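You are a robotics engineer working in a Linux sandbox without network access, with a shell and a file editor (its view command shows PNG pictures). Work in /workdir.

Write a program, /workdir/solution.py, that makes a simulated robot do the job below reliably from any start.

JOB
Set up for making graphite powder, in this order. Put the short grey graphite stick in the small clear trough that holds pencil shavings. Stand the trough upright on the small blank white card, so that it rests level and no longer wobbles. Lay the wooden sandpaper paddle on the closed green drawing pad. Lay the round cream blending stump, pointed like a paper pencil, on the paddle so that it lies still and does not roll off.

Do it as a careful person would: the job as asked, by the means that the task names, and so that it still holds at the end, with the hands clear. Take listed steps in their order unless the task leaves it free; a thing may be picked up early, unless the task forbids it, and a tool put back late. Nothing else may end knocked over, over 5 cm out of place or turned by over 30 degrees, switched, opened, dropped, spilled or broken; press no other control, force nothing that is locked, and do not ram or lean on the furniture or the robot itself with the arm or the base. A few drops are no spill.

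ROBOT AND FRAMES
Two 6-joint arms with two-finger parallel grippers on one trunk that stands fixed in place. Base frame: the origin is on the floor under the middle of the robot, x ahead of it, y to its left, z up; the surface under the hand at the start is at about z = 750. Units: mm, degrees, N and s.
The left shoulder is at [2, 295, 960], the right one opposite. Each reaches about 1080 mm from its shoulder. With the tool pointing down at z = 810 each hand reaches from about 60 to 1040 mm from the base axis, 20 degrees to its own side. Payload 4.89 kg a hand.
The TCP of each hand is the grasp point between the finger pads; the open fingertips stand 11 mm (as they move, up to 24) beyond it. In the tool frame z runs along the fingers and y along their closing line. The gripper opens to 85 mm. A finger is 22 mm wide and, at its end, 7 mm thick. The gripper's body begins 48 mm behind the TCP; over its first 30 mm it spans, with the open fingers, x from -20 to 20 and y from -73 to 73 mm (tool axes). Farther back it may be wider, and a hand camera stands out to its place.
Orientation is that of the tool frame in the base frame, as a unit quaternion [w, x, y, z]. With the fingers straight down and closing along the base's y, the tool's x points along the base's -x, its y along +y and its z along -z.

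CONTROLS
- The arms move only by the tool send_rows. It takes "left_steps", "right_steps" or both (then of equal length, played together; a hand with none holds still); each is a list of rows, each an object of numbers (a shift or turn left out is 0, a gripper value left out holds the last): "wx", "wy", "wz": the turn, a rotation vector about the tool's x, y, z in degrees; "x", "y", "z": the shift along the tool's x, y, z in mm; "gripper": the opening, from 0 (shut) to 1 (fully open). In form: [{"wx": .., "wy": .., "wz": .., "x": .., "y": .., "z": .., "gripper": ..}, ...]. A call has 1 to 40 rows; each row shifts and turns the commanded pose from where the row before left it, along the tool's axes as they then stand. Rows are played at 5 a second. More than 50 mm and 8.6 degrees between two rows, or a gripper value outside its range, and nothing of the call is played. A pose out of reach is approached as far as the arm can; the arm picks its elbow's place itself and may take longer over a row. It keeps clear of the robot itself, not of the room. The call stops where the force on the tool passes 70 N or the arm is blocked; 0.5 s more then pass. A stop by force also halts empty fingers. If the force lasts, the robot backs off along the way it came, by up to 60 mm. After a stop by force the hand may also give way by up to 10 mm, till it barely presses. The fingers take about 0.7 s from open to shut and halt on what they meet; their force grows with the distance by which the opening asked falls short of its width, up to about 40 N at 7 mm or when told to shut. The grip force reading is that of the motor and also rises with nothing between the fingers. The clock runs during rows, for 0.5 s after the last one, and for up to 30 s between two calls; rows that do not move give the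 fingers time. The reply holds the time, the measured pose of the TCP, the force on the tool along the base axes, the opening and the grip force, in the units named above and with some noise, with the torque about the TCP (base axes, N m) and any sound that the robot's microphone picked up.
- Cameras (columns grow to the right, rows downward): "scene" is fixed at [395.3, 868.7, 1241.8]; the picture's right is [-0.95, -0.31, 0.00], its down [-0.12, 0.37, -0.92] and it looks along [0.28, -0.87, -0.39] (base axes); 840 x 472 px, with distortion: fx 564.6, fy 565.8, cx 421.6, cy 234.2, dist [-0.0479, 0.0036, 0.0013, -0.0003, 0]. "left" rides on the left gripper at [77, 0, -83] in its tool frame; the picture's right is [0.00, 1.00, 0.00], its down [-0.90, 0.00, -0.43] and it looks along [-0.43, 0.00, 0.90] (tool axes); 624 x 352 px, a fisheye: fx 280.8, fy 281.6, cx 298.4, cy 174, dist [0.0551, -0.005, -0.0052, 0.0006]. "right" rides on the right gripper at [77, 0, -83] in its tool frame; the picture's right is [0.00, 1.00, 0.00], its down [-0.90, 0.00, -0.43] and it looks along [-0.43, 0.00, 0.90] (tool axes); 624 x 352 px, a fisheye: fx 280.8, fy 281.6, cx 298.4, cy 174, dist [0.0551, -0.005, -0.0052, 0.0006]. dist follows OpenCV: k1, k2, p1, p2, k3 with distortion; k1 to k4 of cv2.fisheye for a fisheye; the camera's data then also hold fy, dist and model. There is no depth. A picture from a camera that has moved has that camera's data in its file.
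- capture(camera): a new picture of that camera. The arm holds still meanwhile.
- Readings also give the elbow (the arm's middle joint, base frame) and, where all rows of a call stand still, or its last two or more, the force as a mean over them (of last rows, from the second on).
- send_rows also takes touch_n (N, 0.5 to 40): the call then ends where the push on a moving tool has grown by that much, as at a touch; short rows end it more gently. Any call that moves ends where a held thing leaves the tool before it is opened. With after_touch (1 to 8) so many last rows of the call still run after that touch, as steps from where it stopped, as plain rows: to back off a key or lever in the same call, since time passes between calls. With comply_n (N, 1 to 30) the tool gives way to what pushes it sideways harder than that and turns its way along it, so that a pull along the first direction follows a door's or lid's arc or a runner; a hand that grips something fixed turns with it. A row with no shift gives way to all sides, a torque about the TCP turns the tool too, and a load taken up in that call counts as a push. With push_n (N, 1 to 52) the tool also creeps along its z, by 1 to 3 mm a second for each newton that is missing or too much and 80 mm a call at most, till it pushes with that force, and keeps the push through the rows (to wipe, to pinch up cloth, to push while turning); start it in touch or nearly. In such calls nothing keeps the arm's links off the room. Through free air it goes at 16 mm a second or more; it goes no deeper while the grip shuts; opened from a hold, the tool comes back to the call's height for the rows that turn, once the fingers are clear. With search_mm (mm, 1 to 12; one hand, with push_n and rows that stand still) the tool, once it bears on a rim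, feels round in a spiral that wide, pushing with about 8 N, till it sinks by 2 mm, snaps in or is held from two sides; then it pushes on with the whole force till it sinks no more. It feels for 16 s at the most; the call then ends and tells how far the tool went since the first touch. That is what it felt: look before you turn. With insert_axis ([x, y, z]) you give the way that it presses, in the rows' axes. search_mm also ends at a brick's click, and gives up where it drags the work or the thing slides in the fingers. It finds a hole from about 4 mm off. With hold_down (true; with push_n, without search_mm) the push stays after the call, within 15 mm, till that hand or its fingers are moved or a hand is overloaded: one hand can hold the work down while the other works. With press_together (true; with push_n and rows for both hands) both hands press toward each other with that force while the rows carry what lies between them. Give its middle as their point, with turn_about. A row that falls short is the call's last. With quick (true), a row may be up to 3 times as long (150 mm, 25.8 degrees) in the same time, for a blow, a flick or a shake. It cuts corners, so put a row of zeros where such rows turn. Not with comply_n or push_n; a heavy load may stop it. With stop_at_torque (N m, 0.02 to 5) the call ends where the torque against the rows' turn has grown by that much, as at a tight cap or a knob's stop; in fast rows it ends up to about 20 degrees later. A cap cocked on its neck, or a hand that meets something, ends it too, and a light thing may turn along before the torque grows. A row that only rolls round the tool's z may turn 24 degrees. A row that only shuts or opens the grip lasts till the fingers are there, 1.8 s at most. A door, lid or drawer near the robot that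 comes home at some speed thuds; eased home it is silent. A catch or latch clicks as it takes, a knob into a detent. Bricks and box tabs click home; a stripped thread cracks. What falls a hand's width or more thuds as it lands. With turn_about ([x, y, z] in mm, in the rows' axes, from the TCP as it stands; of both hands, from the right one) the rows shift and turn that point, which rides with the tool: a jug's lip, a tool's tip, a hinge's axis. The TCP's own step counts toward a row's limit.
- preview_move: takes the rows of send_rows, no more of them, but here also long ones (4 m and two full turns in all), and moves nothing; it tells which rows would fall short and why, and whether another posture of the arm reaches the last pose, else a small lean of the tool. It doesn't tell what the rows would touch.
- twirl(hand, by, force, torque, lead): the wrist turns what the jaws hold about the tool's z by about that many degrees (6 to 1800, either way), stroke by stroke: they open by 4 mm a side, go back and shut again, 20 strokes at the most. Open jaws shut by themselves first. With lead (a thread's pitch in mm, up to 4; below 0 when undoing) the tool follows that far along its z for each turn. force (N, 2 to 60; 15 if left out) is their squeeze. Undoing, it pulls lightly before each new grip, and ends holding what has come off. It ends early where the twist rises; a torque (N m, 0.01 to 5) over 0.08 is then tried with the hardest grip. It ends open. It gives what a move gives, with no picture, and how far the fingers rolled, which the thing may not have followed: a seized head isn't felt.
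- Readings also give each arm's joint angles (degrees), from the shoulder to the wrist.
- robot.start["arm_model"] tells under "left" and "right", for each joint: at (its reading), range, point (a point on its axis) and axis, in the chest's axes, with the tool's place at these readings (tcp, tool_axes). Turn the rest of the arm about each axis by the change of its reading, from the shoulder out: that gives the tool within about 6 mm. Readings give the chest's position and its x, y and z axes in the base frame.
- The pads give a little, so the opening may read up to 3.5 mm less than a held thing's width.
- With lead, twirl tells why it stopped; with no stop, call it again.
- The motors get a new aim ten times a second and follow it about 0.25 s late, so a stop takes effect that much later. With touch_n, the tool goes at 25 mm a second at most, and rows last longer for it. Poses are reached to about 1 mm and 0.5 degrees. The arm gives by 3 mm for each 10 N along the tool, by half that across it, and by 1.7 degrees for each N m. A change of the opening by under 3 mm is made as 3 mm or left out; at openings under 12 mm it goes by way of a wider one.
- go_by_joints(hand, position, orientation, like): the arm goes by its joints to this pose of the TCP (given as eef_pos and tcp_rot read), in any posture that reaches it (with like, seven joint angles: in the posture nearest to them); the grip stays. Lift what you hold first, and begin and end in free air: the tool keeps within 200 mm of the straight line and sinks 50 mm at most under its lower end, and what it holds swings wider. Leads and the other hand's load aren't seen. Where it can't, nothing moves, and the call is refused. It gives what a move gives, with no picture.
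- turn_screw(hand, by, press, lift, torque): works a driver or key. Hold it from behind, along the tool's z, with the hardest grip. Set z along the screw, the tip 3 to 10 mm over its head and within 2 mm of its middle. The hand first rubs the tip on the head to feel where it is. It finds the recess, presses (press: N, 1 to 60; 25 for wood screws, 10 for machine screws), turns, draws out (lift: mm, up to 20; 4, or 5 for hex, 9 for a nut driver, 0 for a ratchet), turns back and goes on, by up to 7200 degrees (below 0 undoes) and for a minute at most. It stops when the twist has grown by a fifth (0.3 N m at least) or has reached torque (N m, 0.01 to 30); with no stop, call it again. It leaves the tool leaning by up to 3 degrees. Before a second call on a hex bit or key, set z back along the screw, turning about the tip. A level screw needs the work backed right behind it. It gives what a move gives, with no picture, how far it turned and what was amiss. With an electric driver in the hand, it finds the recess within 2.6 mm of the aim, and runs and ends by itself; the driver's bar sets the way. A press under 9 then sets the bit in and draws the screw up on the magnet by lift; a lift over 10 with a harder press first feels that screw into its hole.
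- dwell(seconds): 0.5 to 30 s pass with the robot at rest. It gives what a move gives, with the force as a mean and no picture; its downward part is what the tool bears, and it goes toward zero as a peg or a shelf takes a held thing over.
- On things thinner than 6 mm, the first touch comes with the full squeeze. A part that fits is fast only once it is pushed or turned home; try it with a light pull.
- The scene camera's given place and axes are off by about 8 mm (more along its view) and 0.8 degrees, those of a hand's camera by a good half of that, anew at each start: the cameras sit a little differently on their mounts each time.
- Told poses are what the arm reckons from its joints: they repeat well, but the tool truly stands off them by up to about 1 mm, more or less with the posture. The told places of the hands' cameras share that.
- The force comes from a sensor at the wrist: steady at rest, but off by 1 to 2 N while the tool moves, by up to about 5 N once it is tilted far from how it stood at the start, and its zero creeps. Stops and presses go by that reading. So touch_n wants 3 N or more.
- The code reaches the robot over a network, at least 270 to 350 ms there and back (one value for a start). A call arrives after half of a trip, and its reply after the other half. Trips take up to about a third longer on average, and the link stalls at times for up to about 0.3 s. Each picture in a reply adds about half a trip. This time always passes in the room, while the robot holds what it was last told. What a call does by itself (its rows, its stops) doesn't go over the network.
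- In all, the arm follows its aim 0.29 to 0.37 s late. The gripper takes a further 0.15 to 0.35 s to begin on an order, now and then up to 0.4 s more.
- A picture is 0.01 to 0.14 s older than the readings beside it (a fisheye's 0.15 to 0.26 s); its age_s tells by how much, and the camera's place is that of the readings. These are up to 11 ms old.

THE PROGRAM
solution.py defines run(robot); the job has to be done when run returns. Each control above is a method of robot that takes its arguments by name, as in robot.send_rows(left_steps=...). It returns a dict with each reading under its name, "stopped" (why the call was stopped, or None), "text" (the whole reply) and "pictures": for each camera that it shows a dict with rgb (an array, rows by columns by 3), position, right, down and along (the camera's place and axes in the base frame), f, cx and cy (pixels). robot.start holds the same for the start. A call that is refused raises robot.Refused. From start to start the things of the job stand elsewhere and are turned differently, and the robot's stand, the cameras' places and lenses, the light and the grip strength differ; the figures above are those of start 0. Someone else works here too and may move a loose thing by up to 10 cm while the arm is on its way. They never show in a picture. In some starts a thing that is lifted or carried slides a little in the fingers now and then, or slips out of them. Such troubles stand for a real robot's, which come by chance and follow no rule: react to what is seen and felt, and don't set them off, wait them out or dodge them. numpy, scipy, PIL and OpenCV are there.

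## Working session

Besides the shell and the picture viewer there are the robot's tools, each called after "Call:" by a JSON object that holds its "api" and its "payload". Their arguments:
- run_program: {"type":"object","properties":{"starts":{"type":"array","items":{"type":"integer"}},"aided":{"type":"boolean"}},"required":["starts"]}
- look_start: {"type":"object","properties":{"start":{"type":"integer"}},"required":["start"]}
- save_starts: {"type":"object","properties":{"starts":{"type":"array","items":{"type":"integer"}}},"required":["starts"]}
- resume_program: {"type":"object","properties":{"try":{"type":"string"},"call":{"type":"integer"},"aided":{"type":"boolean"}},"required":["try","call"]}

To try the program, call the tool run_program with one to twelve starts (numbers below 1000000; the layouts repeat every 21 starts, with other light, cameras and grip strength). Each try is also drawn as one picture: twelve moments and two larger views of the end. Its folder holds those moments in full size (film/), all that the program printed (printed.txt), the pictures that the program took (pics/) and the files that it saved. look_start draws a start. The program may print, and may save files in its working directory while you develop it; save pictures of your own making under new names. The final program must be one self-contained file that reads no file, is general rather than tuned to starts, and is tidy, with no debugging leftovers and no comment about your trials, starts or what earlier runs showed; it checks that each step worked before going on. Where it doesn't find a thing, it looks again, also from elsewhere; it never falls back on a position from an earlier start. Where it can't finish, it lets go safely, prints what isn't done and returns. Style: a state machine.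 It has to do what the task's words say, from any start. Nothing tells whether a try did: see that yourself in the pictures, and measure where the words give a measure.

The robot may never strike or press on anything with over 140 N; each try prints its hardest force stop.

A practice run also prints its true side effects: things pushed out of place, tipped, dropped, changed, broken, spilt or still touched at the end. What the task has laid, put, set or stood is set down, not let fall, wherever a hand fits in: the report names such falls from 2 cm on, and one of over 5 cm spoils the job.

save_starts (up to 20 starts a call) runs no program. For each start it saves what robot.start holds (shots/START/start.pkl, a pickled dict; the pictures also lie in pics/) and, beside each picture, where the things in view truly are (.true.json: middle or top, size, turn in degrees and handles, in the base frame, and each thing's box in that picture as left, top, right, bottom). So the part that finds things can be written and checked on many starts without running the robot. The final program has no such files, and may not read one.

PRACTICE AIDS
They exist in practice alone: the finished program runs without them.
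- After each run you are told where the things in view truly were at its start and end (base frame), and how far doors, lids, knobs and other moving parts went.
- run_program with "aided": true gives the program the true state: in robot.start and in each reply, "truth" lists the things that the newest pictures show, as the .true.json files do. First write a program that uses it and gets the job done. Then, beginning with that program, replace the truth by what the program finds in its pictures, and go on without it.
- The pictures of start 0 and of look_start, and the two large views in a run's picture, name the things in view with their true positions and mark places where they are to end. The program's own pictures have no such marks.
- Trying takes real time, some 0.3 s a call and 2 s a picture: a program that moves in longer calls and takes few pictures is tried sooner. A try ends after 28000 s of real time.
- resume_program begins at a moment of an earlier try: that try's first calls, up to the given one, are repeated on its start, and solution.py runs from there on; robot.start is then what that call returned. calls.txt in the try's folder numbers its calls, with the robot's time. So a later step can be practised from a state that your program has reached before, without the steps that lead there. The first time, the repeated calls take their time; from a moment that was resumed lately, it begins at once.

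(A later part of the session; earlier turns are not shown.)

```bash
cd /workdir && cat src/30_things.py src/40_finding.py
```

```text
# ---------------------------------------------------------------- the things of the job
# Each thing has its own frame: u along its long axis, v across it, heights from its underside.
# A spot is (x, y, yaw) of that frame.

@dataclass(frozen=True)
class Mark:
    """One trait of a thing's looks: a cue that is expected (or, with `absent`, not) at some points."""
    cue: str
    points: np.ndarray
    height: float
    weight: float
    normal: float = 0.0
    absent: bool = False


def lattice(u0, u1, v0, v1, spacing):
    """Points that cover a rectangle, its rim included."""
    us, vs = (np.linspace(a, b, int(np.ceil((b - a) / spacing)) + 1) for a, b in ((u0, u1), (v0, v1)))
    return np.stack(np.meshgrid(us, vs, indexing="ij"), -1).reshape(-1, 2)


def area(cue, u0, u1, v0, v1, height, weight, absent=False):
    spacing = max(np.sqrt((u1 - u0) * (v1 - v0) / 24), (u1 - u0) / 12, (v1 - v0) / 12)
    return [Mark(cue, lattice(u0, u1, v0, v1, spacing), height, weight, absent=absent)]


def sides(u0, u1, half_width, height, weight, absent=False):
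    """Two edges along u."""
    return [Mark("edge", lattice(u0, u1, v, v, (u1 - u0) / 14), height, weight, 90.0, absent)
            for v in (-half_width, half_width)]


def flanks(cue, u0, u1, v, height, weight):
    """Two strips beside the thing that don't show its own cue."""
    return area(cue, u0, u1, -v - 2, -v + 2, height, weight, True) + area(cue, u0, u1, v - 2, v + 2, height, weight, True)


def end(u, half_width, height, weight):
    """An edge across u."""
    return [Mark("edge", lattice(u, u, -half_width, half_width, max(half_width / 6, 1.5)), height, weight)]


def turned(places, turns):
    return np.array([(u, v, turn) for u, v in places for turn in turns], float)


def inside(box, points):
    """How far points of a thing's frame lie inside a box (u0, u1, half width, ...)."""
    u, v = points[..., 0], points[..., 1]
    return np.minimum(np.minimum(u - box[0], box[1] - u), box[2] - np.abs(v))


@dataclass(frozen=True, eq=False)
class Thing:
    name: str
    solids: tuple               # boxes (u0, u1, half width, height)
    period: float               # the turn after which it looks the same
    key_cue: str                # the cue that its middle shows
    marks: list
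    least_quality: float        # how well the marks have to be met
    bed: tuple = ()             # the box on whose top other things can lie
    grips: tuple = ()           # ways to take it: (u, turn of the hand, width, height of the fingertips, cost)
    max_pitch: float = 0.0
    max_roll: float = 0.0
    flat_top: bool = False
    rests: np.ndarray = None    # spots for it in its target's frame, the best first
    bearing: np.ndarray = None  # its points that have to lie over the target's bed

    @property
    def length(self):
        return max(box[1] for box in self.solids) - min(box[0] for box in self.solids)

    @property
    def height(self):
        return max(box[3] for box in self.solids)

    def footprint(self, spacing):
        return np.concatenate([lattice(u0, u1, -v, v, spacing) for u0, u1, v, _ in self.solids])

    def corners(self, spot, floor):
        """For each of its boxes, slightly enlarged, the corners in the base frame."""
        return [np.concatenate([at_height(to_desk(spot, lattice(u0 - 2, u1 + 2, -v - 2, v + 2, 30)), floor + z)
                                for z in (0, height)]) for u0, u1, v, height in self.solids]


STICK = Thing(
    "graphite stick", ((-23.5, 23.5, 3.5, 7.0),), 180.0, "grey",
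    area("grey", -20, 20, -1, 1, 7, 1.5) + sides(-20, 20, 3.6, 6.5, 1.0)
    + end(-23.5, 1.5, 7, 0.5) + end(23.5, 1.5, 7, 0.5) + flanks("grey", -20, 20, 11, 3, 0.3)
    + sides(-38, -29, 3.6, 6.5, 0.25, True) + sides(29, 38, 3.6, 6.5, 0.25, True), 0.68,
    grips=((0, 0, 7, 1.3, 0), (-8, 0, 7, 1.3, 4), (8, 0, 7, 1.3, 4), (0, 90, 47, 1.3, 8)),
    max_pitch=24, max_roll=8, flat_top=True, rests=turned([(0, 0)], range(0, 360, 15)), bearing=lattice(-18, 18, 0, 0, 36))
TROUGH = Thing(
    "shavings trough", ((-34.0, 34.0, 29.0, 38.0), (-54.0, -34.0, 11.0, 19.0)), 360.0, "speckle",
    area("speckle", -25, 0, -22, 22, 4, 1.0) + area("speckle", 0, 26, -22, 22, 4, 1.0)
    + area("tan", -25, 26, -22, 22, 4, 1.0) + flanks("speckle", -20, 20, 41, 4, 0.4)
    + area("speckle", 42, 48, -20, 20, 4, 0.4, True)
    + sides(-28, 28, 28.3, 38, 0.5) + end(33.3, 24, 38, 0.2) + end(-33.3, 24, 38, 0.2)
    + sides(-26, 28, 27, 4, 0.3) + end(32, 22, 4, 0.4) + end(-30.5, 22, 4, 0.3)
    + area("grey", -50, -37, -7, 7, 19, 0.8) + sides(-51, -37, 11, 19, 0.4) + end(-54, 8, 19, 0.4), 0.6,
    bed=(-32.0, 32.0, 27.0, 4.0), max_pitch=16,
    grips=((0, 0, 58, 15, 0), (-10, 0, 58, 15, 3), (10, 0, 58, 15, 4), (0, 0, 58, 22, 4), (0, 90, 68, 22, 20)),
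    rests=np.array([(*5 * heading(turn), turn) for turn in range(0, 360, 15)]),
    bearing=lattice(-34, 34, -29, 29, 70))
CARD = Thing(
    "white card", ((-74.0, 74.0, 52.5, 2.0),), 180.0, "pale",
    area("pale", -66, 66, -45, 45, 2, 2.0) + area("speckle", -60, 60, -40, 40, 2, 1.0, True)
    + sides(-68, 68, 52.7, 2, 1.0) + end(-74.2, 47, 2, 1.0) + end(74.2, 47, 2, 1.0)
    + flanks("pale", -68, 68, 60, 2, 0.4)
    + area("pale", -84, -80, -47, 47, 2, 0.4, True) + area("pale", 80, 84, -47, 47, 2, 0.4, True), 0.75,
    bed=(-74.0, 74.0, 52.5, 2.0))
PAD = Thing(
    "drawing pad", ((-105.0, 105.0, 74.0, 10.0),), 360.0, "pale",
    area("pale", -95, 35, -65, 65, 10, 2.0) + area("speckle", 49, 58, -48, 48, 10, 1.5)
    + area("pale", 96, 100, -60, 60, 10, 0.5, True) + flanks("pale", -98, 85, 84, 10, 0.4)
    + sides(-98, 85, 74.2, 10, 1.0) + end(-105.2, 68, 10, 1.0) + end(91, 68, 10, 1.0), 0.68,
    bed=(-105.0, 105.0, 74.0, 10.0))
PADDLE = Thing(
    "sandpaper paddle", ((-6.0, 90.0, 16.0, 9.0), (-20.0, -6.0, 15.0, 5.0), (-90.0, -20.0, 11.0, 5.0)),
    360.0, "bright",
    area("sand", 0, 84, -11, 11, 9, 2.0) + area("bright", -84, -12, -7, 7, 5, 1.0)
    + sides(-2, 86, 16.1, 8, 1.0) + sides(-84, -24, 11.1, 5, 0.7) + end(90, 12, 8, 0.5) + end(-90, 6, 5, 0.5)
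    + area("sand", 97, 107, -10, 10, 8, 0.5, True) + flanks("sand", -84, -26, 17, 5, 0.4), 0.7,
    bed=(-5.0, 90.0, 14.0, 9.0), max_pitch=32, max_roll=6, flat_top=True,
    grips=((15, 0, 32, 1.3, 0), (32, 0, 32, 1.3, 3), (50, 0, 32, 1.3, 8), (-36, 0, 22, 1.3, 14)),
    rests=turned(itertools.product((-6, -21, 9, -36, 24), (0, -15, 15, -30, 30)), range(0, 360, 10)),
    bearing=lattice(-70, 70, -10, 10, 140))
STUMP = Thing(
    "blending stump", ((-67.5, 67.5, 5.5, 11.0),), 180.0, "pale",
    area("pale", -54, 54, -2, 2, 9, 2.0) + sides(-54, 0, 5.8, 5.5, 0.6) + sides(0, 54, 5.8, 5.5, 0.6)
    + flanks("pale", -50, 50, 13, 4, 0.55) + end(-67, 1.5, 5.5, 0.15) + end(67, 1.5, 5.5, 0.15)
    + sides(-80, -62, 5.8, 5.5, 0.25, True) + sides(62, 80, 5.8, 5.5, 0.25, True)
    + area("pale", -78, -70, -1, 1, 5.5, 0.2, True) + area("pale", 70, 78, -1, 1, 5.5, 0.2, True), 0.72,
    grips=tuple((u, 0, 11, 1.3, cost) for u, cost in ((0, 0), (-20, 3), (20, 3), (-38, 9), (38, 9))),
    max_pitch=32, max_roll=8, rests=turned([(32, 0)], (0, 180)), bearing=lattice(-6, 6, 0, 0, 12))
STICK_IN_SHAVINGS = replace(STICK, marks=(
    area("grey", -20, 20, -1, 1, 7, 1.5) + area("tan", -20, 20, -1, 1, 7, 1.0, True)
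    + [mark for v in (-8, 8) for cue in ("tan", "speckle") for mark in area(cue, -20, 20, v - 1, v + 1, 2, 0.4)]
    + area("tan", -28, -26, -2, 2, 4, 0.15) + area("tan", 26, 28, -2, 2, 4, 0.15)))

STACKING = THINGS = (CARD, PAD, TROUGH, PADDLE, STUMP, STICK)   # a thing can lie on those before it
STEPS = ((STICK, TROUGH), (TROUGH, CARD), (PADDLE, PAD), (STUMP, PADDLE))


def to_desk(spots, points):
    """Points of a thing's frame in the base frame, for one spot or an array of spots."""
    spots = np.asarray(spots)[..., None, :]
    u, v = np.asarray(points, spots.dtype).T
    cos, sin = np.cos(np.radians(spots[..., 2])), np.sin(np.radians(spots[..., 2]))
    return np.stack([spots[..., 0] + cos * u - sin * v, spots[..., 1] + sin * u + cos * v], -1)


def to_thing(spot, xy):
    """Points of the base frame in the frame of a thing at this spot."""
    return (np.asarray(xy) - spot[:2]) @ np.stack([heading(spot[2]), heading(spot[2] + 90)], -1)


# ---------------------------------------------------------------- finding things in pictures

UNSEEN = 0.5    # what a hidden part of a mark counts for


def ramp(values, zero, one):
    return np.clip((values - zero) / (one - zero), 0, 1)


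def picture_cues(rgb):
    """How well each pixel fits each kind of surface, from 0 to 1."""
    r, g, b = cv2.split(cv2.GaussianBlur(rgb, (0, 0), 0.7))
    most, least = np.maximum(np.maximum(r, g), b) + 4, np.minimum(np.minimum(r, g), b)
    warmth = (r - b) / most
    shade = np.log(rgb.mean(-1) + 20)
    dx, dy = (cv2.Sobel(shade, cv2.CV_32F, *order, scale=1 / 8) for order in ((1, 0), (0, 1)))
    xx, xy, yy = (cv2.GaussianBlur(product, (0, 0), 2) for product in (dx * dx, dx * dy, dy * dy))
    grain = np.sqrt(np.maximum((xx + yy) / 2 - np.hypot((xx - yy) / 2, xy), 0))
    return {"pale": ramp(least, 115, 155) * ramp(warmth, 0.19, 0.11),
            "bright": ramp(r, 120, 165) * ramp(warmth, -0.12, -0.04),
            "sand": ramp(r, 115, 160) * ramp((g - b) / most, 0.08, 0.18),
            "grey": ramp(warmth, 0.17, 0.06) * ramp(warmth, -0.42, -0.28) * ramp(most, 35, 58)
            * ramp(least, 190, 150) * ramp((r - g) / most, 0.24, 0.12),
            "tan": ramp(cv2.GaussianBlur(warmth, (0, 0), 2), 0.03, 0.14) * ramp(most, 30, 55),
            "speckle": ramp(grain, 0.022, 0.042)}


def shares(marks):
    weights = np.array([mark.weight for mark in marks])
    return weights / weights.sum()


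def log_score(value, seen):
    return np.log(0.1 + 0.9 * (value + UNSEEN * (1 - seen)))


class Evidence:
    """What some views show of level planes over a patch of the desk, fused by their sharpness."""

    def __init__(self, views, grid):
        self.views, self.grid = views, grid
        self.planes, self.layers = {}, {}

    def plane(self, z):
        """For each view: where the plane's cells are in its picture, and how much each counts."""
        if z not in self.planes:
            points, entries = at_height(self.grid.xy, z).astype(np.float32), []
            for view in self.views:
                pixels, size = view.project(points), view.pixel_size(points)
                seen = cv2.remap(view.usable, pixels, None, cv2.INTER_NEAREST) * (size < 3.5).astype(np.uint8)
                entries.append((view, pixels, (cv2.erode(seen, None, iterations=2) / size ** 4).astype(np.float32)))
            self.planes[z] = entries
        return self.planes[z]

    def edges(self, rgb):
        """Edge strength, 1 on a crisp edge, times the cosine and sine of twice its normal's angle."""
        shade = cv2.GaussianBlur(np.sqrt(rgb + 10), (0, 0), 0.7)
        dx, dy = (cv2.Sobel(shade, cv2.CV_32F, *order, scale=1 / 8) for order in ((0, 1), (1, 0)))
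        xx, xy, yy = ((a * b) @ np.ones(3, np.float32) for a, b in ((dx, dx), (dx, dy), (dy, dy)))
        strongest = cv2.dilate(xx + yy, np.ones((3, 3), np.uint8)) + (0.15 * self.grid.step) ** 2
        return np.dstack([xx - yy, 2 * xy]) / strongest[..., None]

    def layer(self, cue, z, blur):
        """The cue where it is seen, with the share that is seen as the last channel."""
        key = (cue, z, blur)
        if key in self.layers:
            return self.layers[key]
        if blur:
            layer = cv2.GaussianBlur(self.layer(cue, z, 0), (0, 0), blur / self.grid.step)
            if cue == "edge":
                layer[..., :2] *= np.hypot(1, 0.8 * blur / self.grid.step)
        else:
            total, weights = 0.0, 1e-9
            for view, pixels, weight in self.plane(z):
                if cue == "edge":
                    values = self.edges(cv2.remap(view.rgb, pixels, None, cv2.INTER_LINEAR))
                else:
                    values = cv2.remap(view.cues[cue], pixels, None, cv2.INTER_LINEAR)[..., None]
                total, weights = total + values * weight[..., None], weights + weight[..., None]
            layer = np.dstack([total / weights, weights > 1e-6]).astype(np.float32)
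        self.layers[key] = layer
        return layer

    def agreement(self, mark, spots, z, blur):
        """For each spot: which share of a mark's points agrees with it, and which share is seen."""
        layer = self.layer(mark.cue, z, blur)
        cells = ((to_desk(spots, mark.points) - self.grid.origin) / self.grid.step)[..., ::-1].astype(np.float32)
        mean = cv2.reduce(cv2.remap(layer, cells, None, cv2.INTER_LINEAR), 1, cv2.REDUCE_AVG)[:, 0]
        value, seen = mean[:, 0], mean[:, -1]
        if mark.cue == "edge":
            value = (mean[:, :2] * heading(2 * (spots[:, 2] + mark.normal))).sum(1)
        value = np.clip(value, 0, seen)
        return seen - value if mark.absent else value, seen

    def match(self, marks, spots, floor, blur):
        """For each spot, from 0 to 1: a score to rank by, how well the seen marks are met, how much is seen."""
        value, seen = np.moveaxis([self.agreement(mark, spots, floor + mark.height, blur) for mark in marks], 0, -1)
        weight = shares(marks)
        share = seen @ weight + 1e-6
        quality = np.exp(seen * np.log(0.1 + 0.9 * value / (seen + 1e-6)) @ weight / share)
        return np.array([np.exp(log_score(value, seen) @ weight), quality, share])

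    def sift(self, marks, spots, z, blur):
        """The spots that fit roughly, with their scores; for speed, all marks are looked for at one height."""
        total = np.zeros(len(spots))
        for share, mark in sorted(zip(shares(marks), marks), key=lambda pair: -pair[0]):
            if len(spots):
                total += share * log_score(*self.agreement(mark, spots, z, blur))
                spots, total = spots[total > np.log(0.45)], total[total > np.log(0.45)]
        return np.c_[spots, total]


@dataclass
class Sighting:
    spot: np.ndarray
    score: float
    quality: float
    seen: float


def fit(thing, views, spot, floor, inertia=0.001):
    """Moves a guess to where the thing's marks fit best; each mm has to gain `inertia` in score."""
    reach = thing.length / 2 + 35
    sharpest = min(view.pixel_size(at_height(spot[:2], floor)) for view in views)
    step = float(np.clip(max(sharpest, thing.length / 200), 0.6, 1.5))
    evidence = Evidence(views, Grid(spot[0] - reach, spot[0] + reach, spot[1] - reach, spot[1] + reach, step))
    offsets = np.array(list(itertools.product((0, -1, 1, -2, 2), repeat=3)), float)
    offsets[:, 2] *= np.degrees(2.5 / thing.length)
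    for stride, blur in ((2.5, 2.5), (1.5, 1.5), (1.5, 1.5), (0.7, 1.0), (0.7, 1.0), (0.3, 1.0)):
        trials = np.c_[to_desk(spot, offsets[:, :2] * stride), spot[2] + offsets[:, 2] * stride]
        matches = evidence.match(thing.marks, trials, floor, blur)
        best = np.argmax(matches[0] - inertia * np.abs(offsets).sum(1) * stride)
        spot = trials[best]
    return Sighting(spot, *matches[:, best])


def guesses(thing, evidence, floor, allowed, count):
    """The most likely spots of a thing among the cells that `allowed` lets through."""
    grid, level = evidence.grid, 6.0
    width = min(2 * thing.solids[0][2], 40)
    spacing = 3.0 if width < 20 else 4.5 if thing.length < 200 else 6.0
    every = max(1, round(spacing / grid.step))
    key = evidence.layer(thing.key_cue, floor + level, width / 5)[::every, ::every]
    xy = grid.xy[::every, ::every]
    xy = xy[(key[..., 0] > 0.4 * key[..., 1]) | (key[..., 1] < 0.5)]
    xy = xy[allowed(xy)]
    turn = min(np.degrees(3.2 * spacing / thing.length), 10)
    low = [mark for mark in thing.marks if mark.height < 12]
    sparse = [replace(mark, points=mark.points[2::5]) for mark in low]
    ranked = [np.zeros((0, 4))]
    for yaw, first in itertools.product(np.arange(0, thing.period, turn), range(0, len(xy), 30000)):
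        spots = at_height(xy[first:first + 30000], yaw).astype(np.float32)
        rough = evidence.sift(sparse, spots, floor + level, 0.6 * spacing)
        likely = rough[np.argsort(-rough[:, 3])[:300], :3]
        ranked.append(evidence.sift(low, likely, floor + level, 0.6 * spacing))
    ranked = np.concatenate(ranked)
    spots = ranked[np.argsort(-ranked[:, 3]), :3]
    chosen = []
    while len(spots) and len(chosen) < count:
        chosen.append(spots[0])
        spots = spots[(np.linalg.norm(spots[:, :2] - spots[0, :2], axis=1) > 0.3 * thing.length)
                      | (np.abs(wrap(spots[:, 2] - spots[0, 2], thing.period)) > 30)]
    return chosen
```

```bash
cd /workdir && cat src/50_clutter.py src/55_scene.py src/60_arms.py
```

```text
# ---------------------------------------------------------------- what stands on the desk

def disc(radius):
    return cv2.getStructuringElement(cv2.MORPH_ELLIPSE, (2 * int(round(radius)) + 1,) * 2)


def bare_ground(view):
    """The pixels that show the bare desk, and those that show the desk or a sheet of paper."""
    shade = cv2.GaussianBlur(np.sqrt(view.rgb + 10), (0, 0), 1.2)
    slope = np.sqrt(sum(cv2.Sobel(shade, cv2.CV_32F, *order, scale=1 / 8) ** 2
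                        for order in ((1, 0), (0, 1))).sum(-1))
    r, g, b = cv2.split(shade ** 2 - 10)
    smooth = (slope < 0.14) & (b < 1.15 * r + 6) & (g < 175) & (view.usable > 0)
    labels, count = ndimage.label(cv2.morphologyEx(smooth.astype(np.uint8), cv2.MORPH_OPEN, disc(2)))
    index, size = np.arange(count + 1), np.bincount(labels.ravel())
    dark = ndimage.sum_labels(r < 105, labels, index) > 0.4 * size
    sure = ((index > 0) & (size > 1500) & dark)[labels].astype(np.float32)

    near_sure = cv2.GaussianBlur(sure, (0, 0), 12) + 1e-6
    desk_shade = cv2.GaussianBlur(shade * sure[..., None], (0, 0), 12) / near_sure[..., None]
    alike = (np.linalg.norm(shade - desk_shade, axis=-1) < 1.5) & (slope < 0.3) & (near_sure > 0.01)
    alike = cv2.morphologyEx(alike.astype(np.uint8), cv2.MORPH_OPEN, disc(1))
    desk = cv2.dilate(alike | sure.astype(np.uint8), disc(1)) & view.usable

    white = ((view.cues["pale"] > 0.5) & (b < 1.25 * r)).astype(np.uint8)
    paper = cv2.dilate(cv2.morphologyEx(white & view.usable, cv2.MORPH_OPEN, disc(15)), disc(9)) & white
    seam = cv2.dilate(desk, disc(5)) & cv2.dilate(paper, disc(4))
    return desk, (desk | paper | seam) & view.usable


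class Clutter:
    """The heights of what stands on the desk: space is free where a picture sees the ground through it."""

    LEVELS = (2, 7, 13, 20, 28, 38, 50, 65, 85, 110, 140, 190)

    def __init__(self, views):
        self.grid = Grid(*WORK_AREA, 2.0)
        points = at_height(self.grid.xy, DESK)
        self.bare = sum(view.sample(points, view.ground[0])[0] * (view.pixel_size(points) < 2.5) for view in views) >= 2
        self.desk = self.desk_top()
        self.heights = self.LEVELS[-1] * cv2.erode(self.desk, disc(4)).astype(np.float32)
        self.carve(views)

    def desk_top(self):
        """The cells behind the desk's front edge and between its sides."""
        labels, _ = ndimage.label(ndimage.binary_opening(self.bare, iterations=5))
        cells = np.argwhere(labels == np.bincount(labels.ravel(), minlength=2)[1:].argmax() + 1)
        if len(cells) == 0:
            raise Stuck("the desk is not to be seen")
        corners = cv2.boxPoints(cv2.minAreaRect(cells[:, ::-1].astype(np.float32)))
        desk = cv2.fillConvexPoly(np.zeros(self.grid.shape, np.uint8), np.round(corners).astype(np.int32), 1)
        return np.maximum.accumulate(desk, axis=0)

    def carve(self, views):
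        """Lowers each column to the first level at which one of the views sees through it."""
        cells = np.argwhere(self.heights > 0)
        for below, level in zip((0,) + self.LEVELS[1:], self.LEVELS):
            for view in views:
                points = at_height(self.grid.place(cells), DESK + level)
                limit = np.array(view.usable.shape[::-1]) - 1
                column, row = np.round(view.project(points)).astype(int).clip(0, limit).T
                free = (view.ground[1][row, column] > 0) & (view.pixel_size(points) < 3.0)
                at = tuple(cells[free].T)
                self.heights[at] = np.minimum(self.heights[at], below)
                cells = cells[~free]

    def draw(self, heights, spot, box, height, margin=0.0):
        """Sets the cells under one box of a thing to a height."""
        u0, u1, v = box[0] - margin, box[1] + margin, box[2] + margin
        corners = self.grid.cell(to_desk(spot, [(u0, -v), (u1, -v), (u1, v), (u0, v)]))
        cv2.fillConvexPoly(heights, np.round(corners[:, ::-1] * 16).astype(np.int32), float(height), shift=4)

    def erase(self, thing, spot):
        """Takes a thing of the job out of the clutter, as its place is followed apart."""
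        for box in thing.solids:
            self.draw(self.heights, spot, box, 0, margin=7 + 0.1 * box[3])


class Relief:
    """The heights over the desk, widened by safety margins."""

    MARGINS = (3, 8, 16)

    def __init__(self, grid, heights):
        self.grid = grid
        tall = cv2.dilate(np.where(heights >= 50, heights + 10, 0).astype(np.float32), disc(2))
        self.widened = {margin: cv2.dilate(np.maximum(heights, tall), disc((margin - 1) / grid.step))
                        for margin in self.MARGINS}

    def at(self, xy, margin):
        return self.grid.at(self.widened[margin], xy)

    def gap(self, poses, points, margin):
        """The least height of points of the tool frame over the relief, for each pose."""
        placed = poses[:, None, :3] + points @ tool_axes(poses).transpose(0, 2, 1)
        return (placed[..., 2] - DESK - self.at(placed[..., :2], margin)).min(1)


# ---------------------------------------------------------------- where everything is

class Scene:
    """The places of the job's things as last seen, and the clutter round them."""

    def __init__(self, views):
        self.clutter = Clutter(views)
        self.spots, self.floors = {}, {}
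        self.refuted = {thing: [] for thing in THINGS}

    def on_desk(self, xy):
        return self.clutter.grid.at(self.clutter.desk, xy) > 0

    def riders(self, thing):
        """What lies on a thing, directly or not."""
        return [other for other in STACKING[STACKING.index(thing) + 1:]
                if thing.bed and thing in self.spots and other in self.spots
                and inside(thing.bed, to_thing(self.spots[thing], self.spots[other][:2])) > 0]

    def note(self, thing, spot):
        """Gives a thing a new place; what lies on it goes along."""
        riders, old = self.riders(thing), self.spots.get(thing)
        self.spots[thing] = np.array(spot, float)
        self.floors[thing] = self.floor_under(thing, spot)
        for other in riders:
            x, y = to_desk(self.spots[thing], [to_thing(old, self.spots[other][:2])])[0]
            self.spots[other] = np.array([x, y, self.spots[other][2] + spot[2] - old[2]])
            self.floors[other] = self.floor_under(other, self.spots[other])

    def forget(self, thing):
        """A close look has shown that a thing is not where it was taken to be."""
        self.refuted[thing].append(self.spots.pop(thing)[:2])

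    def floor_under(self, thing, spot):
        """The height of what a thing at this spot lies on."""
        floor = DESK
        for other in STACKING[:STACKING.index(thing)]:
            if other.bed and other in self.spots and inside(other.bed, to_thing(self.spots[other], spot[:2])) > 0:
                floor = max(floor, self.floors[other] + other.bed[3])
        return floor

    def unhidden(self, thing, views):
        """The views with what lies on a thing blanked out."""
        solids = [box for other in self.riders(thing) for box in other.corners(self.spots[other], self.floors[other])]
        return [view.without(solids) for view in views]

    def in_trough(self, xy):
        return TROUGH in self.spots and inside(TROUGH.bed, to_thing(self.spots[TROUGH], xy)) > 0

    def fit(self, thing, views, spot, **options):
        look = STICK_IN_SHAVINGS if thing is STICK and self.in_trough(spot[:2]) else thing
        return fit(look, views, spot, self.floor_under(thing, spot), **options)

    def best_sighting(self, thing, views, candidates, known=None):
        """The most credible of the candidate spots; less is asked of a thing's known spot."""
        sightings = [self.fit(thing, views, spot) for spot in candidates]
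        best = max((s for s in sightings if s.quality > thing.least_quality and s.seen > 0.5),
                   key=lambda s: s.score, default=None)
        if known is not None:
            stayed = self.fit(thing, views, known, inertia=0.003)
            if (stayed.quality > thing.least_quality - 0.06 and stayed.seen > 0.3
                    and (best is None or best.score < stayed.score + 0.06)):
                return stayed
        return best

    def candidates(self, thing, evidence, floor, allowed, count):
        spots = guesses(thing, evidence, floor, lambda xy: self.on_desk(xy) & allowed(xy), count)
        if thing is STICK:
            spots += guesses(STICK_IN_SHAVINGS, evidence, floor, lambda xy: self.in_trough(xy) & allowed(xy), 1)
        return spots

    def find_anywhere(self, things, views, reachable):
        """Looks for things all over the desk. Returns those that are not found."""
        evidence = Evidence(views, Grid(*WORK_AREA, 1.5))
        missing = []
        for thing in sorted(things, key=STACKING.index):
            def allowed(xy):
                good = reachable(xy)
                for place in self.refuted[thing]:
                    good &= np.linalg.norm(xy - place, axis=-1) > 20
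                return good

            sighting = self.best_sighting(thing, self.unhidden(thing, views),
                                          self.candidates(thing, evidence, DESK, allowed, 6))
            if sighting is None:
                missing.append(thing)
            else:
                self.note(thing, sighting.spot)
                self.clutter.erase(thing, sighting.spot)
        return missing

    def find_near(self, thing, views, radius=130.0):
        """Looks for a thing round its last place. Returns whether it is found."""
        known, views = self.spots[thing], self.unhidden(thing, views)
        half = radius + thing.length / 2 + 20
        evidence = Evidence(views, Grid(known[0] - half, known[0] + half, known[1] - half, known[1] + half, 1.5))
        candidates = []
        for floor in {self.floors[thing], DESK}:
            candidates += self.candidates(thing, evidence, floor,
                                          lambda xy: np.linalg.norm(xy - known[:2], axis=-1) < radius, 3)
        sighting = self.best_sighting(thing, views, candidates, known)
        if sighting is not None:
            sighting.spot[2] = known[2] + wrap(sighting.spot[2] - known[2], thing.period)
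            self.note(thing, sighting.spot)
        return sighting is not None

    def lies_on(self, thing, target):
        """Whether a thing lies on its target as the job asks."""
        if thing not in self.spots or target not in self.spots:
            return False
        points = to_desk(self.spots[thing], thing.bearing)
        return bool(inside(target.bed, to_thing(self.spots[target], points)).min() > 0)

    def relief(self, without):
        """The heights of everything but one thing and what lies on it."""
        heights = self.clutter.heights.copy()
        left_out = [without] + self.riders(without) if without else []
        for thing in STACKING:
            if thing not in left_out and thing in self.spots:
                own, base = np.zeros_like(heights), self.floors[thing] - DESK
                for box in sorted(thing.solids, key=lambda box: box[3]):
                    self.clutter.draw(own, self.spots[thing], box, base + box[3], margin=-1)
                if thing.bed and thing.bed[3] < thing.height:
                    self.clutter.draw(own, self.spots[thing], thing.bed, base + thing.bed[3])
                heights = np.maximum(heights, own)
        return Relief(self.clutter.grid, heights)


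# ---------------------------------------------------------------- the arms

class Reach:
    """One arm's workspace, from the lengths in the robot's model of it."""

    MAX_TWIST = 165.0

    def __init__(self, model, chest):
        point, axis, tcp = np.array(model["point"]), np.array(model["axis"]), np.array(model["tcp"])
        self.base = point[0] + chest
        self.length = sum(np.linalg.norm(np.cross(point[b] - point[a], axis[1])) for a, b in ((1, 3), (3, 4)))
        self.offset = (point[6] - point[0]) @ axis[1]
        self.wrist = abs((point[6] - point[4]) @ axis[5])
        self.tool = abs((tcp - point[5]) @ axis[6])

    def posture(self, poses):
        """The arm's bearing, and by how much it could stretch further."""
        along = tool_axes(poses)[..., 2]
        wrist = poses[..., :3] - self.tool * along - self.base
        radius = np.maximum(np.hypot(wrist[..., 0], wrist[..., 1]), 200)
        bearing = np.degrees(np.arctan2(wrist[..., 1], wrist[..., 0]) - np.arcsin(self.offset / radius))
        outward = np.cross(along, at_height(heading(bearing + 90), 0))
        inner = wrist - self.wrist * outward / np.linalg.norm(outward, axis=-1, keepdims=True)
        return bearing, self.length - np.sqrt(np.abs((inner ** 2).sum(-1) - self.offset ** 2))

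    def unwound(self, poses):
        """The same poses, with yaws that tell how far the wrist is twisted."""
        poses = np.array(poses, float)
        bearing, _ = self.posture(poses)
        poses[..., 3] = bearing + wrap(poses[..., 3] - bearing)
        return poses

    def spare(self, poses):
        """The mm of reach that are left; below 0 the arm can't take the pose."""
        bearing, spare = self.posture(poses)
        return np.where(np.abs(poses[..., 3] - bearing) < self.MAX_TWIST, spare - 5, -100)


class Arms:
    """Moves the hands through poses of the base frame and takes their pictures."""

    def __init__(self, robot):
        self.robot, self.reading = robot, robot.start
        chest = np.array(robot.start["chest position"])
        self.reach = {hand: Reach(robot.start["arm_model"][hand], chest) for hand in HANDS}
        self.pose = {hand: self.measured(hand) for hand in HANDS}
        self.mounts = {hand: np.zeros(6) for hand in HANDS}

    def measured(self, hand):
        turn = Rotation.from_quat(np.roll(self.reading[hand + "_tcp_rot"], -1)).as_matrix()
        angles = Rotation.from_matrix(turn @ TOOL_DOWN).as_euler("ZYX", degrees=True) * (1, -1, 1)
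        return self.reach[hand].unwound(np.r_[self.reading[hand + "_eef_pos"], angles])

    def opening(self, hand):
        return self.reading[hand + "_opening"]

    def holds(self, hand, width):
        """Whether the fingers press on something of about this width."""
        return self.reading[hand + "_grasp_force"] > 5 and abs(self.opening(hand) - width) < 2.8

    def can_reach(self, xy):
        return np.min([np.linalg.norm(xy - reach.base[:2], axis=-1) for reach in self.reach.values()], 0) < 1080

    def rows(self, hand, path, step):
        poses = [self.pose[hand]]
        for goal in np.reshape(path, (-1, 6)):
            change = goal - poses[-1]
            count = int(np.ceil(max(np.linalg.norm(change[:3]) / step, np.linalg.norm(change[3:]) / 6.5)))
            poses.extend(np.linspace(poses[-1], goal, count + 1)[1:])
        axes = tool_axes(poses)
        return [dict(zip(("x", "y", "z", "wx", "wy", "wz"), map(float, np.r_[
            axes[i].T @ (poses[i + 1] - poses[i])[:3],
            Rotation.from_matrix(axes[i].T @ axes[i + 1]).as_rotvec(degrees=True)])))
            for i in range(len(poses) - 1)]

    def move(self, paths, step=35.0, **options):
        """Leads each hand through its poses. Returns whether all of them got there."""
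        rows = {hand: self.rows(hand, path, step) for hand, path in paths.items()}
        count = max(map(len, rows.values())) + 1
        for first in range(0, count, 40):
            self.reading = self.robot.send_rows(**options, **{
                hand + "_steps": (own + [{}] * count)[first:min(first + 40, count)] for hand, own in rows.items()})
            if self.reading["stopped"]:
                break
        arrived = not self.reading["stopped"]
        for hand, path in paths.items():
            goal, measured = np.reshape(path, (-1, 6))[-1], self.measured(hand)
            there = np.abs(goal - measured).max() < 7
            self.pose[hand] = goal.copy() if there and not self.reading["stopped"] else measured
            arrived &= there
        return arrived

    def shift_to(self, hand, z, step=20.0, **options):
        """Moves a hand straight up or down."""
        goal = self.pose[hand].copy()
        goal[2] = z
        return self.move({hand: goal}, step, **options)

    def grip(self, hand, opening):
        self.reading = self.robot.send_rows(**{hand + "_steps": [{"gripper": min(opening / FULL_OPENING, 1.0)}]})

    def wait(self, seconds):
        self.reading = self.robot.dwell(seconds=seconds)

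    def view_of(self, hand, picture):
        return View(hand, picture, self.measured(hand), self.opening(hand), self.mounts[hand])

    def look(self, hand):
        return self.view_of(hand, self.robot.capture(camera=hand)["pictures"][hand])
```

```bash
cd /workdir && cat src/70_planning.py
```

```text
# ---------------------------------------------------------------- planning

HOVER = 70.0        # the empty hand looks from this far over its grasp
CARRY = 18.0        # a load travels this far over the desk
LOAD_GAP = 12.0     # and this far over anything else
HAND_GAP = 25.0
SQUEEZE = 4.0       # the fingers are told to close this much beyond a thing's width
RELEASE = 8.0       # and to open this much wider than it
STROKE_OPENING = 26.0


def hand_points(opening):
    """Points on the hand's surface, in the tool frame; closer together on the fingers."""
    points = []
    for x0, x1, y0, y1, z0, z1 in gripper_boxes(opening):
        spacing = 6 if z1 > -15 else 14
        points += [at_height(lattice(x0, x1, y0, y1, spacing), z) for z in (z1, max(z0, z1 - 45))]
    return np.concatenate(points)


@dataclass
class Grip:
    """How a hand holds a thing: at `u` along it, turned against it, with the TCP at a height over its underside."""
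    hand: str
    u: float
    width: float
    opening: float
    turn: float
    pitch: float
    roll: float
    height: float
    cost: float = 0.0

    def poses(self, reach, spots, floor, roll=0.0):
        """The hand's poses for the thing at these spots."""
        spots = np.reshape(spots, (-1, 3))
        poses = np.c_[to_desk(spots, [(self.u, 0)])[:, 0], np.full(len(spots), floor + self.height),
                      spots[:, 2] + self.turn, np.tile((self.pitch, roll), (len(spots), 1))]
        poses[:, :2] -= (fingertip_reach(self.width) - 3) * tool_axes(poses)[:, :2, 2]
        return reach.unwound(poses)

    def spot(self, pose):
        """Where the held thing is, and the height of its underside."""
        xy = pose[:2] + (fingertip_reach(self.width) - 3) * tool_axes(pose)[:2, 2]
        yaw = pose[3] - self.turn
        return np.r_[xy - self.u * heading(yaw), yaw], pose[2] - self.height

    def load_points(self, thing, pose):
        """The held thing's underside in the tool frame."""
        spot, floor = self.spot(pose)
        return (at_height(to_desk(spot, thing.footprint(7)), floor) - pose[:3]) @ tool_axes(pose)


def reach_cost(reach, poses, rise):
    """Infinite where the arm can't take a pose or rise over it; dear near full stretch and across the middle."""
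    spare = np.minimum(reach.spare(poses), reach.spare(raised(poses, rise)))
    across = np.maximum(-np.sign(reach.base[1]) * poses[..., 1] - 100, 0)
    return np.where(spare > 0, 0.25 * np.maximum(25 - spare, 0) + 0.03 * across, np.inf)


def crowding(relief, pose, points):
    """The fingers' gap over what is under them, and a cost for things close beside the hand."""
    gaps = [relief.gap(pose[None], points, margin)[0] for margin in Relief.MARGINS]
    return gaps[0], 7.0 * (gaps[1] < -1) + 2.0 * (gaps[2] < -1)


def possible_grips(thing, spot, floor, arms, relief):
    """All ways to take a thing at this spot, the best first."""
    pitches = [p for p in range(-32, 33, 8) if abs(p) <= thing.max_pitch]
    rolls = sorted({share * thing.max_roll for share in (-1, -0.5, 0, 0.5, 1)})
    found = []
    for (u, turn, width, tips, cost), room in itertools.product(thing.grips, (20, 11)):
        opening = min(width + room, FULL_OPENING)
        points = np.concatenate([hand_points(opening), hand_points(width)])
        for hand, flip, pitch, roll in itertools.product(HANDS, (0, 180), pitches, rolls):
            height = tips - (points @ tool_axes((0, 0, 0, 0, pitch, roll))[2]).min()
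            grip = Grip(hand, u, width, opening, turn + flip, pitch, roll, height,
                        cost + 3 * (room < 20) + 0.3 * abs(pitch) + 0.9 * abs(roll))
            pose = grip.poses(arms.reach[hand], spot, floor, roll)[0]
            grip.cost += reach_cost(arms.reach[hand], pose, HOVER - 20)
            if np.isfinite(grip.cost):
                gap, crowded = crowding(relief, pose, points)
                if gap > -1.2:
                    grip.height += max(0.8 - gap, 0)
                    grip.cost += crowded + 3 * (gap < 0.8)
                    found.append(grip)
    return sorted(found, key=lambda grip: grip.cost)


@dataclass
class Places:
    """Spots where a thing may be set down, all at one height."""
    spots: np.ndarray
    costs: np.ndarray
    floor: float
    rise: float = CARRY     # the load arrives this far over a place


def places_on(thing, target, scene):
    """The places for a thing on its target; those in the middle and wholly on it are the cheapest."""
    local = thing.rests
    room = inside(target.bed, to_desk(local, thing.footprint(200))).min(1)
    costs = 0.04 * np.linalg.norm(local[:, :2] - local[0, :2], axis=1) + 0.6 * (min(room.max(), 12) - room).clip(0)
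    spot = scene.spots[target]
    spots = np.c_[to_desk(spot, local[:, :2]), spot[2] + local[:, 2]]
    good = (inside(target.bed, to_desk(local, thing.bearing)).min(1) > 4) & scene.on_desk(spots[:, :2])
    return Places(spots[good], costs[good], scene.floors[target] + target.bed[3],
                  max(CARRY, target.height - target.bed[3] + LOAD_GAP))


def free_places(thing, scene, relief):
    """Bare places near the middle of the desk, where either hand can take a thing up again."""
    spots = np.array([(x, y, yaw) for x, y in lattice(400, 760, -300, 300, 40) for yaw in range(0, 360, 30)])
    under = to_desk(spots, thing.footprint(10))
    good = ((relief.at(under, 16) == 0) & scene.clutter.grid.at(scene.clutter.bare, under)).all(1)
    good &= scene.on_desk(under - (40, 0)).all(1)
    return Places(spots[good], 0.05 * np.abs(spots[good, 1]) + 0.02 * np.abs(spots[good, 0] - 580), DESK)


def route(reach, scene, relief, start, goal, points, loaded):
    """The lowest way for a hand from one pose to another, and its cost; None if there is none."""
    chord = goal[:2] - start[:2]
    distance = np.linalg.norm(chord)
    across = np.array([-chord[1], chord[0]]) / max(distance, 1)
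    best = None
    for swerve in (0, 80, -80, 160, -160, 240, -240) if distance > 60 else (0,):
        count = int(max((distance + abs(swerve)) / 22, np.linalg.norm(goal[3:] - start[3:]) / 6)) + 2
        share = np.linspace(0, 1, count)
        path = start + np.outer(share, goal - start)
        path[:, :2] += np.outer(np.sin(np.pi * share), across * swerve)
        path[:, 0] = np.maximum(path[:, 0], min(start[0], goal[0], 340))
        path[:, 2] = min(start[2], goal[2])
        from_ends = np.min([np.abs(path - pose)[:, [0, 1, 3]].sum(1) for pose in (start, goal)], 0)
        gaps = [relief.gap(path, points, margin) for margin in Relief.MARGINS]
        lift = ((LOAD_GAP if loaded else HAND_GAP) - np.choose(np.digitize(from_ends, (25, 60)), gaps)).clip(0)
        lift[[0, -1]] = np.maximum(lift[[0, -1]], (start[2], goal[2]) - path[0, 2])
        steps = np.abs(np.subtract.outer(np.arange(count), np.arange(count)))
        path[:, 2] += (lift - 15 * np.maximum(steps - 1, 0)).max(1)
        if reach.spare(path).min() > -2:
            length = np.linalg.norm(np.diff(path[:, :3], axis=0), axis=1).sum()
            cost = 0.005 * length + 0.03 * lift.max()
            if loaded:
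                cost += 0.1 * lift.mean() + 0.05 * lift.max() + 20 * np.mean(~scene.on_desk(path[:, :2] - (25, 0)))
            if best is None or cost < best[1]:
                best = np.vstack([path, goal]), cost
    return best


@dataclass
class Transfer:
    grip: Grip
    pick: np.ndarray
    put: np.ndarray
    rise: float
    cost: float


def plan_transfer(thing, grips, places, scene, arms, relief, held_at=None):
    """The cheapest grip and place between which the hand can carry a thing; None if there is none."""
    options, cheapest = [], np.inf
    for grip in grips if len(places.spots) else ():
        if grip.cost > cheapest + 15:
            break
        reach = arms.reach[grip.hand]
        pick = held_at if held_at is not None else grip.poses(
            reach, scene.spots[thing], scene.floors[thing], grip.roll)[0]
        puts = grip.poses(reach, places.spots, places.floor)
        costs = grip.cost + places.costs + reach_cost(reach, puts, HOVER - 20) + 0.02 * np.abs(puts[:, 3] - pick[3])
        costs += 0.004 * np.linalg.norm(puts[:, :2] - pick[:2], axis=1)
        cheapest = min(cheapest, costs.min())
        options += [Transfer(grip, pick, puts[i], places.rise, costs[i])
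                    for i in np.argsort(costs)[:4 if held_at is None else 40] if np.isfinite(costs[i])]
    best, routed = None, 0
    for option in sorted(options, key=lambda option: option.cost)[:400]:
        if routed >= (60 if best is None else 10):
            break
        grip, reach = option.grip, arms.reach[option.grip.hand]
        gap, crowded = crowding(relief, option.put, hand_points(grip.width + RELEASE))
        load = grip.load_points(thing, option.put)
        if gap < -1.2 or relief.gap(option.put[None], load, 3)[0] < -1.2:
            continue
        start, goal = raised(option.pick, CARRY * (held_at is None)), raised(option.put, option.rise)
        way = route(reach, scene, relief, start, goal, np.concatenate([hand_points(grip.width), load]), True)
        routed += 1
        if way is not None:
            option.cost += crowded + way[1]
            best = option if best is None or option.cost < best.cost else best
    return best


@dataclass
class Stroke:
    """The fingertips draw a thing sideways, from behind it or pressing on its top."""
    hand: str
    start: np.ndarray
    shift: np.ndarray
    on_top: bool
    cost: float


def plan_stroke(thing, scene, arms):
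    """The best stroke that brings a thing to where a hand can take it; None if there is none."""
    spot, floor = scene.spots[thing], scene.floors[thing]
    others, everything, points = scene.relief(thing), scene.relief(None), hand_points(STROKE_OPENING)
    middle, half_width = to_desk(spot, [(thing.grips[0][0], 0)])[0], thing.solids[0][2]
    offsets = [0] * thing.flat_top + list(half_width + np.arange(6, 30, 4))
    strokes = []
    for yaw, length in itertools.product((spot[2] - 90, spot[2] + 90), (70, 40)):
        shift = -length * heading(yaw)
        way = to_desk(spot + np.outer(np.linspace(0.3, 1, 8), np.r_[shift, 0]), thing.footprint(7))
        if others.at(way, 3).max() > floor - DESK + 1 or not scene.on_desk(way - (20, 0)).all():
            continue
        grips = possible_grips(thing, spot + np.r_[shift, 0], floor, arms, others)
        worth = grips[0].cost if grips else 100 + 0.2 * shift[0]
        for hand, flip, pitch, offset in itertools.product(HANDS, (0, 180), (8, 24, 40), offsets):
            angles = (yaw + flip, -pitch if flip else pitch, 0)
            placed = points @ tool_axes((0, 0, 0, *angles)).T
            edge = placed[placed[:, 2] < placed[:, 2].min() + 0.1].mean(0)
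            contact = np.r_[middle + offset * heading(yaw), floor + (1.5 if offset else thing.height)]
            path = arms.reach[hand].unwound([np.r_[contact - edge + np.r_[share * shift, 0], angles]
                                             for share in np.linspace(0, 1, 8)])
            cost = (worth + reach_cost(arms.reach[hand], path, HOVER - 20).max() + 0.1 * pitch
                    + (0.1 * offset if offset else 12) + crowding(others, path[0], points)[1])
            if (np.isfinite(cost) and others.gap(path, points, 3).min() > -0.5
                    and everything.gap(path[:1], points, 3)[0] > -0.5):
                strokes.append(Stroke(hand, path[0], shift, not offset, cost))
    return min(strokes, key=lambda stroke: stroke.cost, default=None)
```

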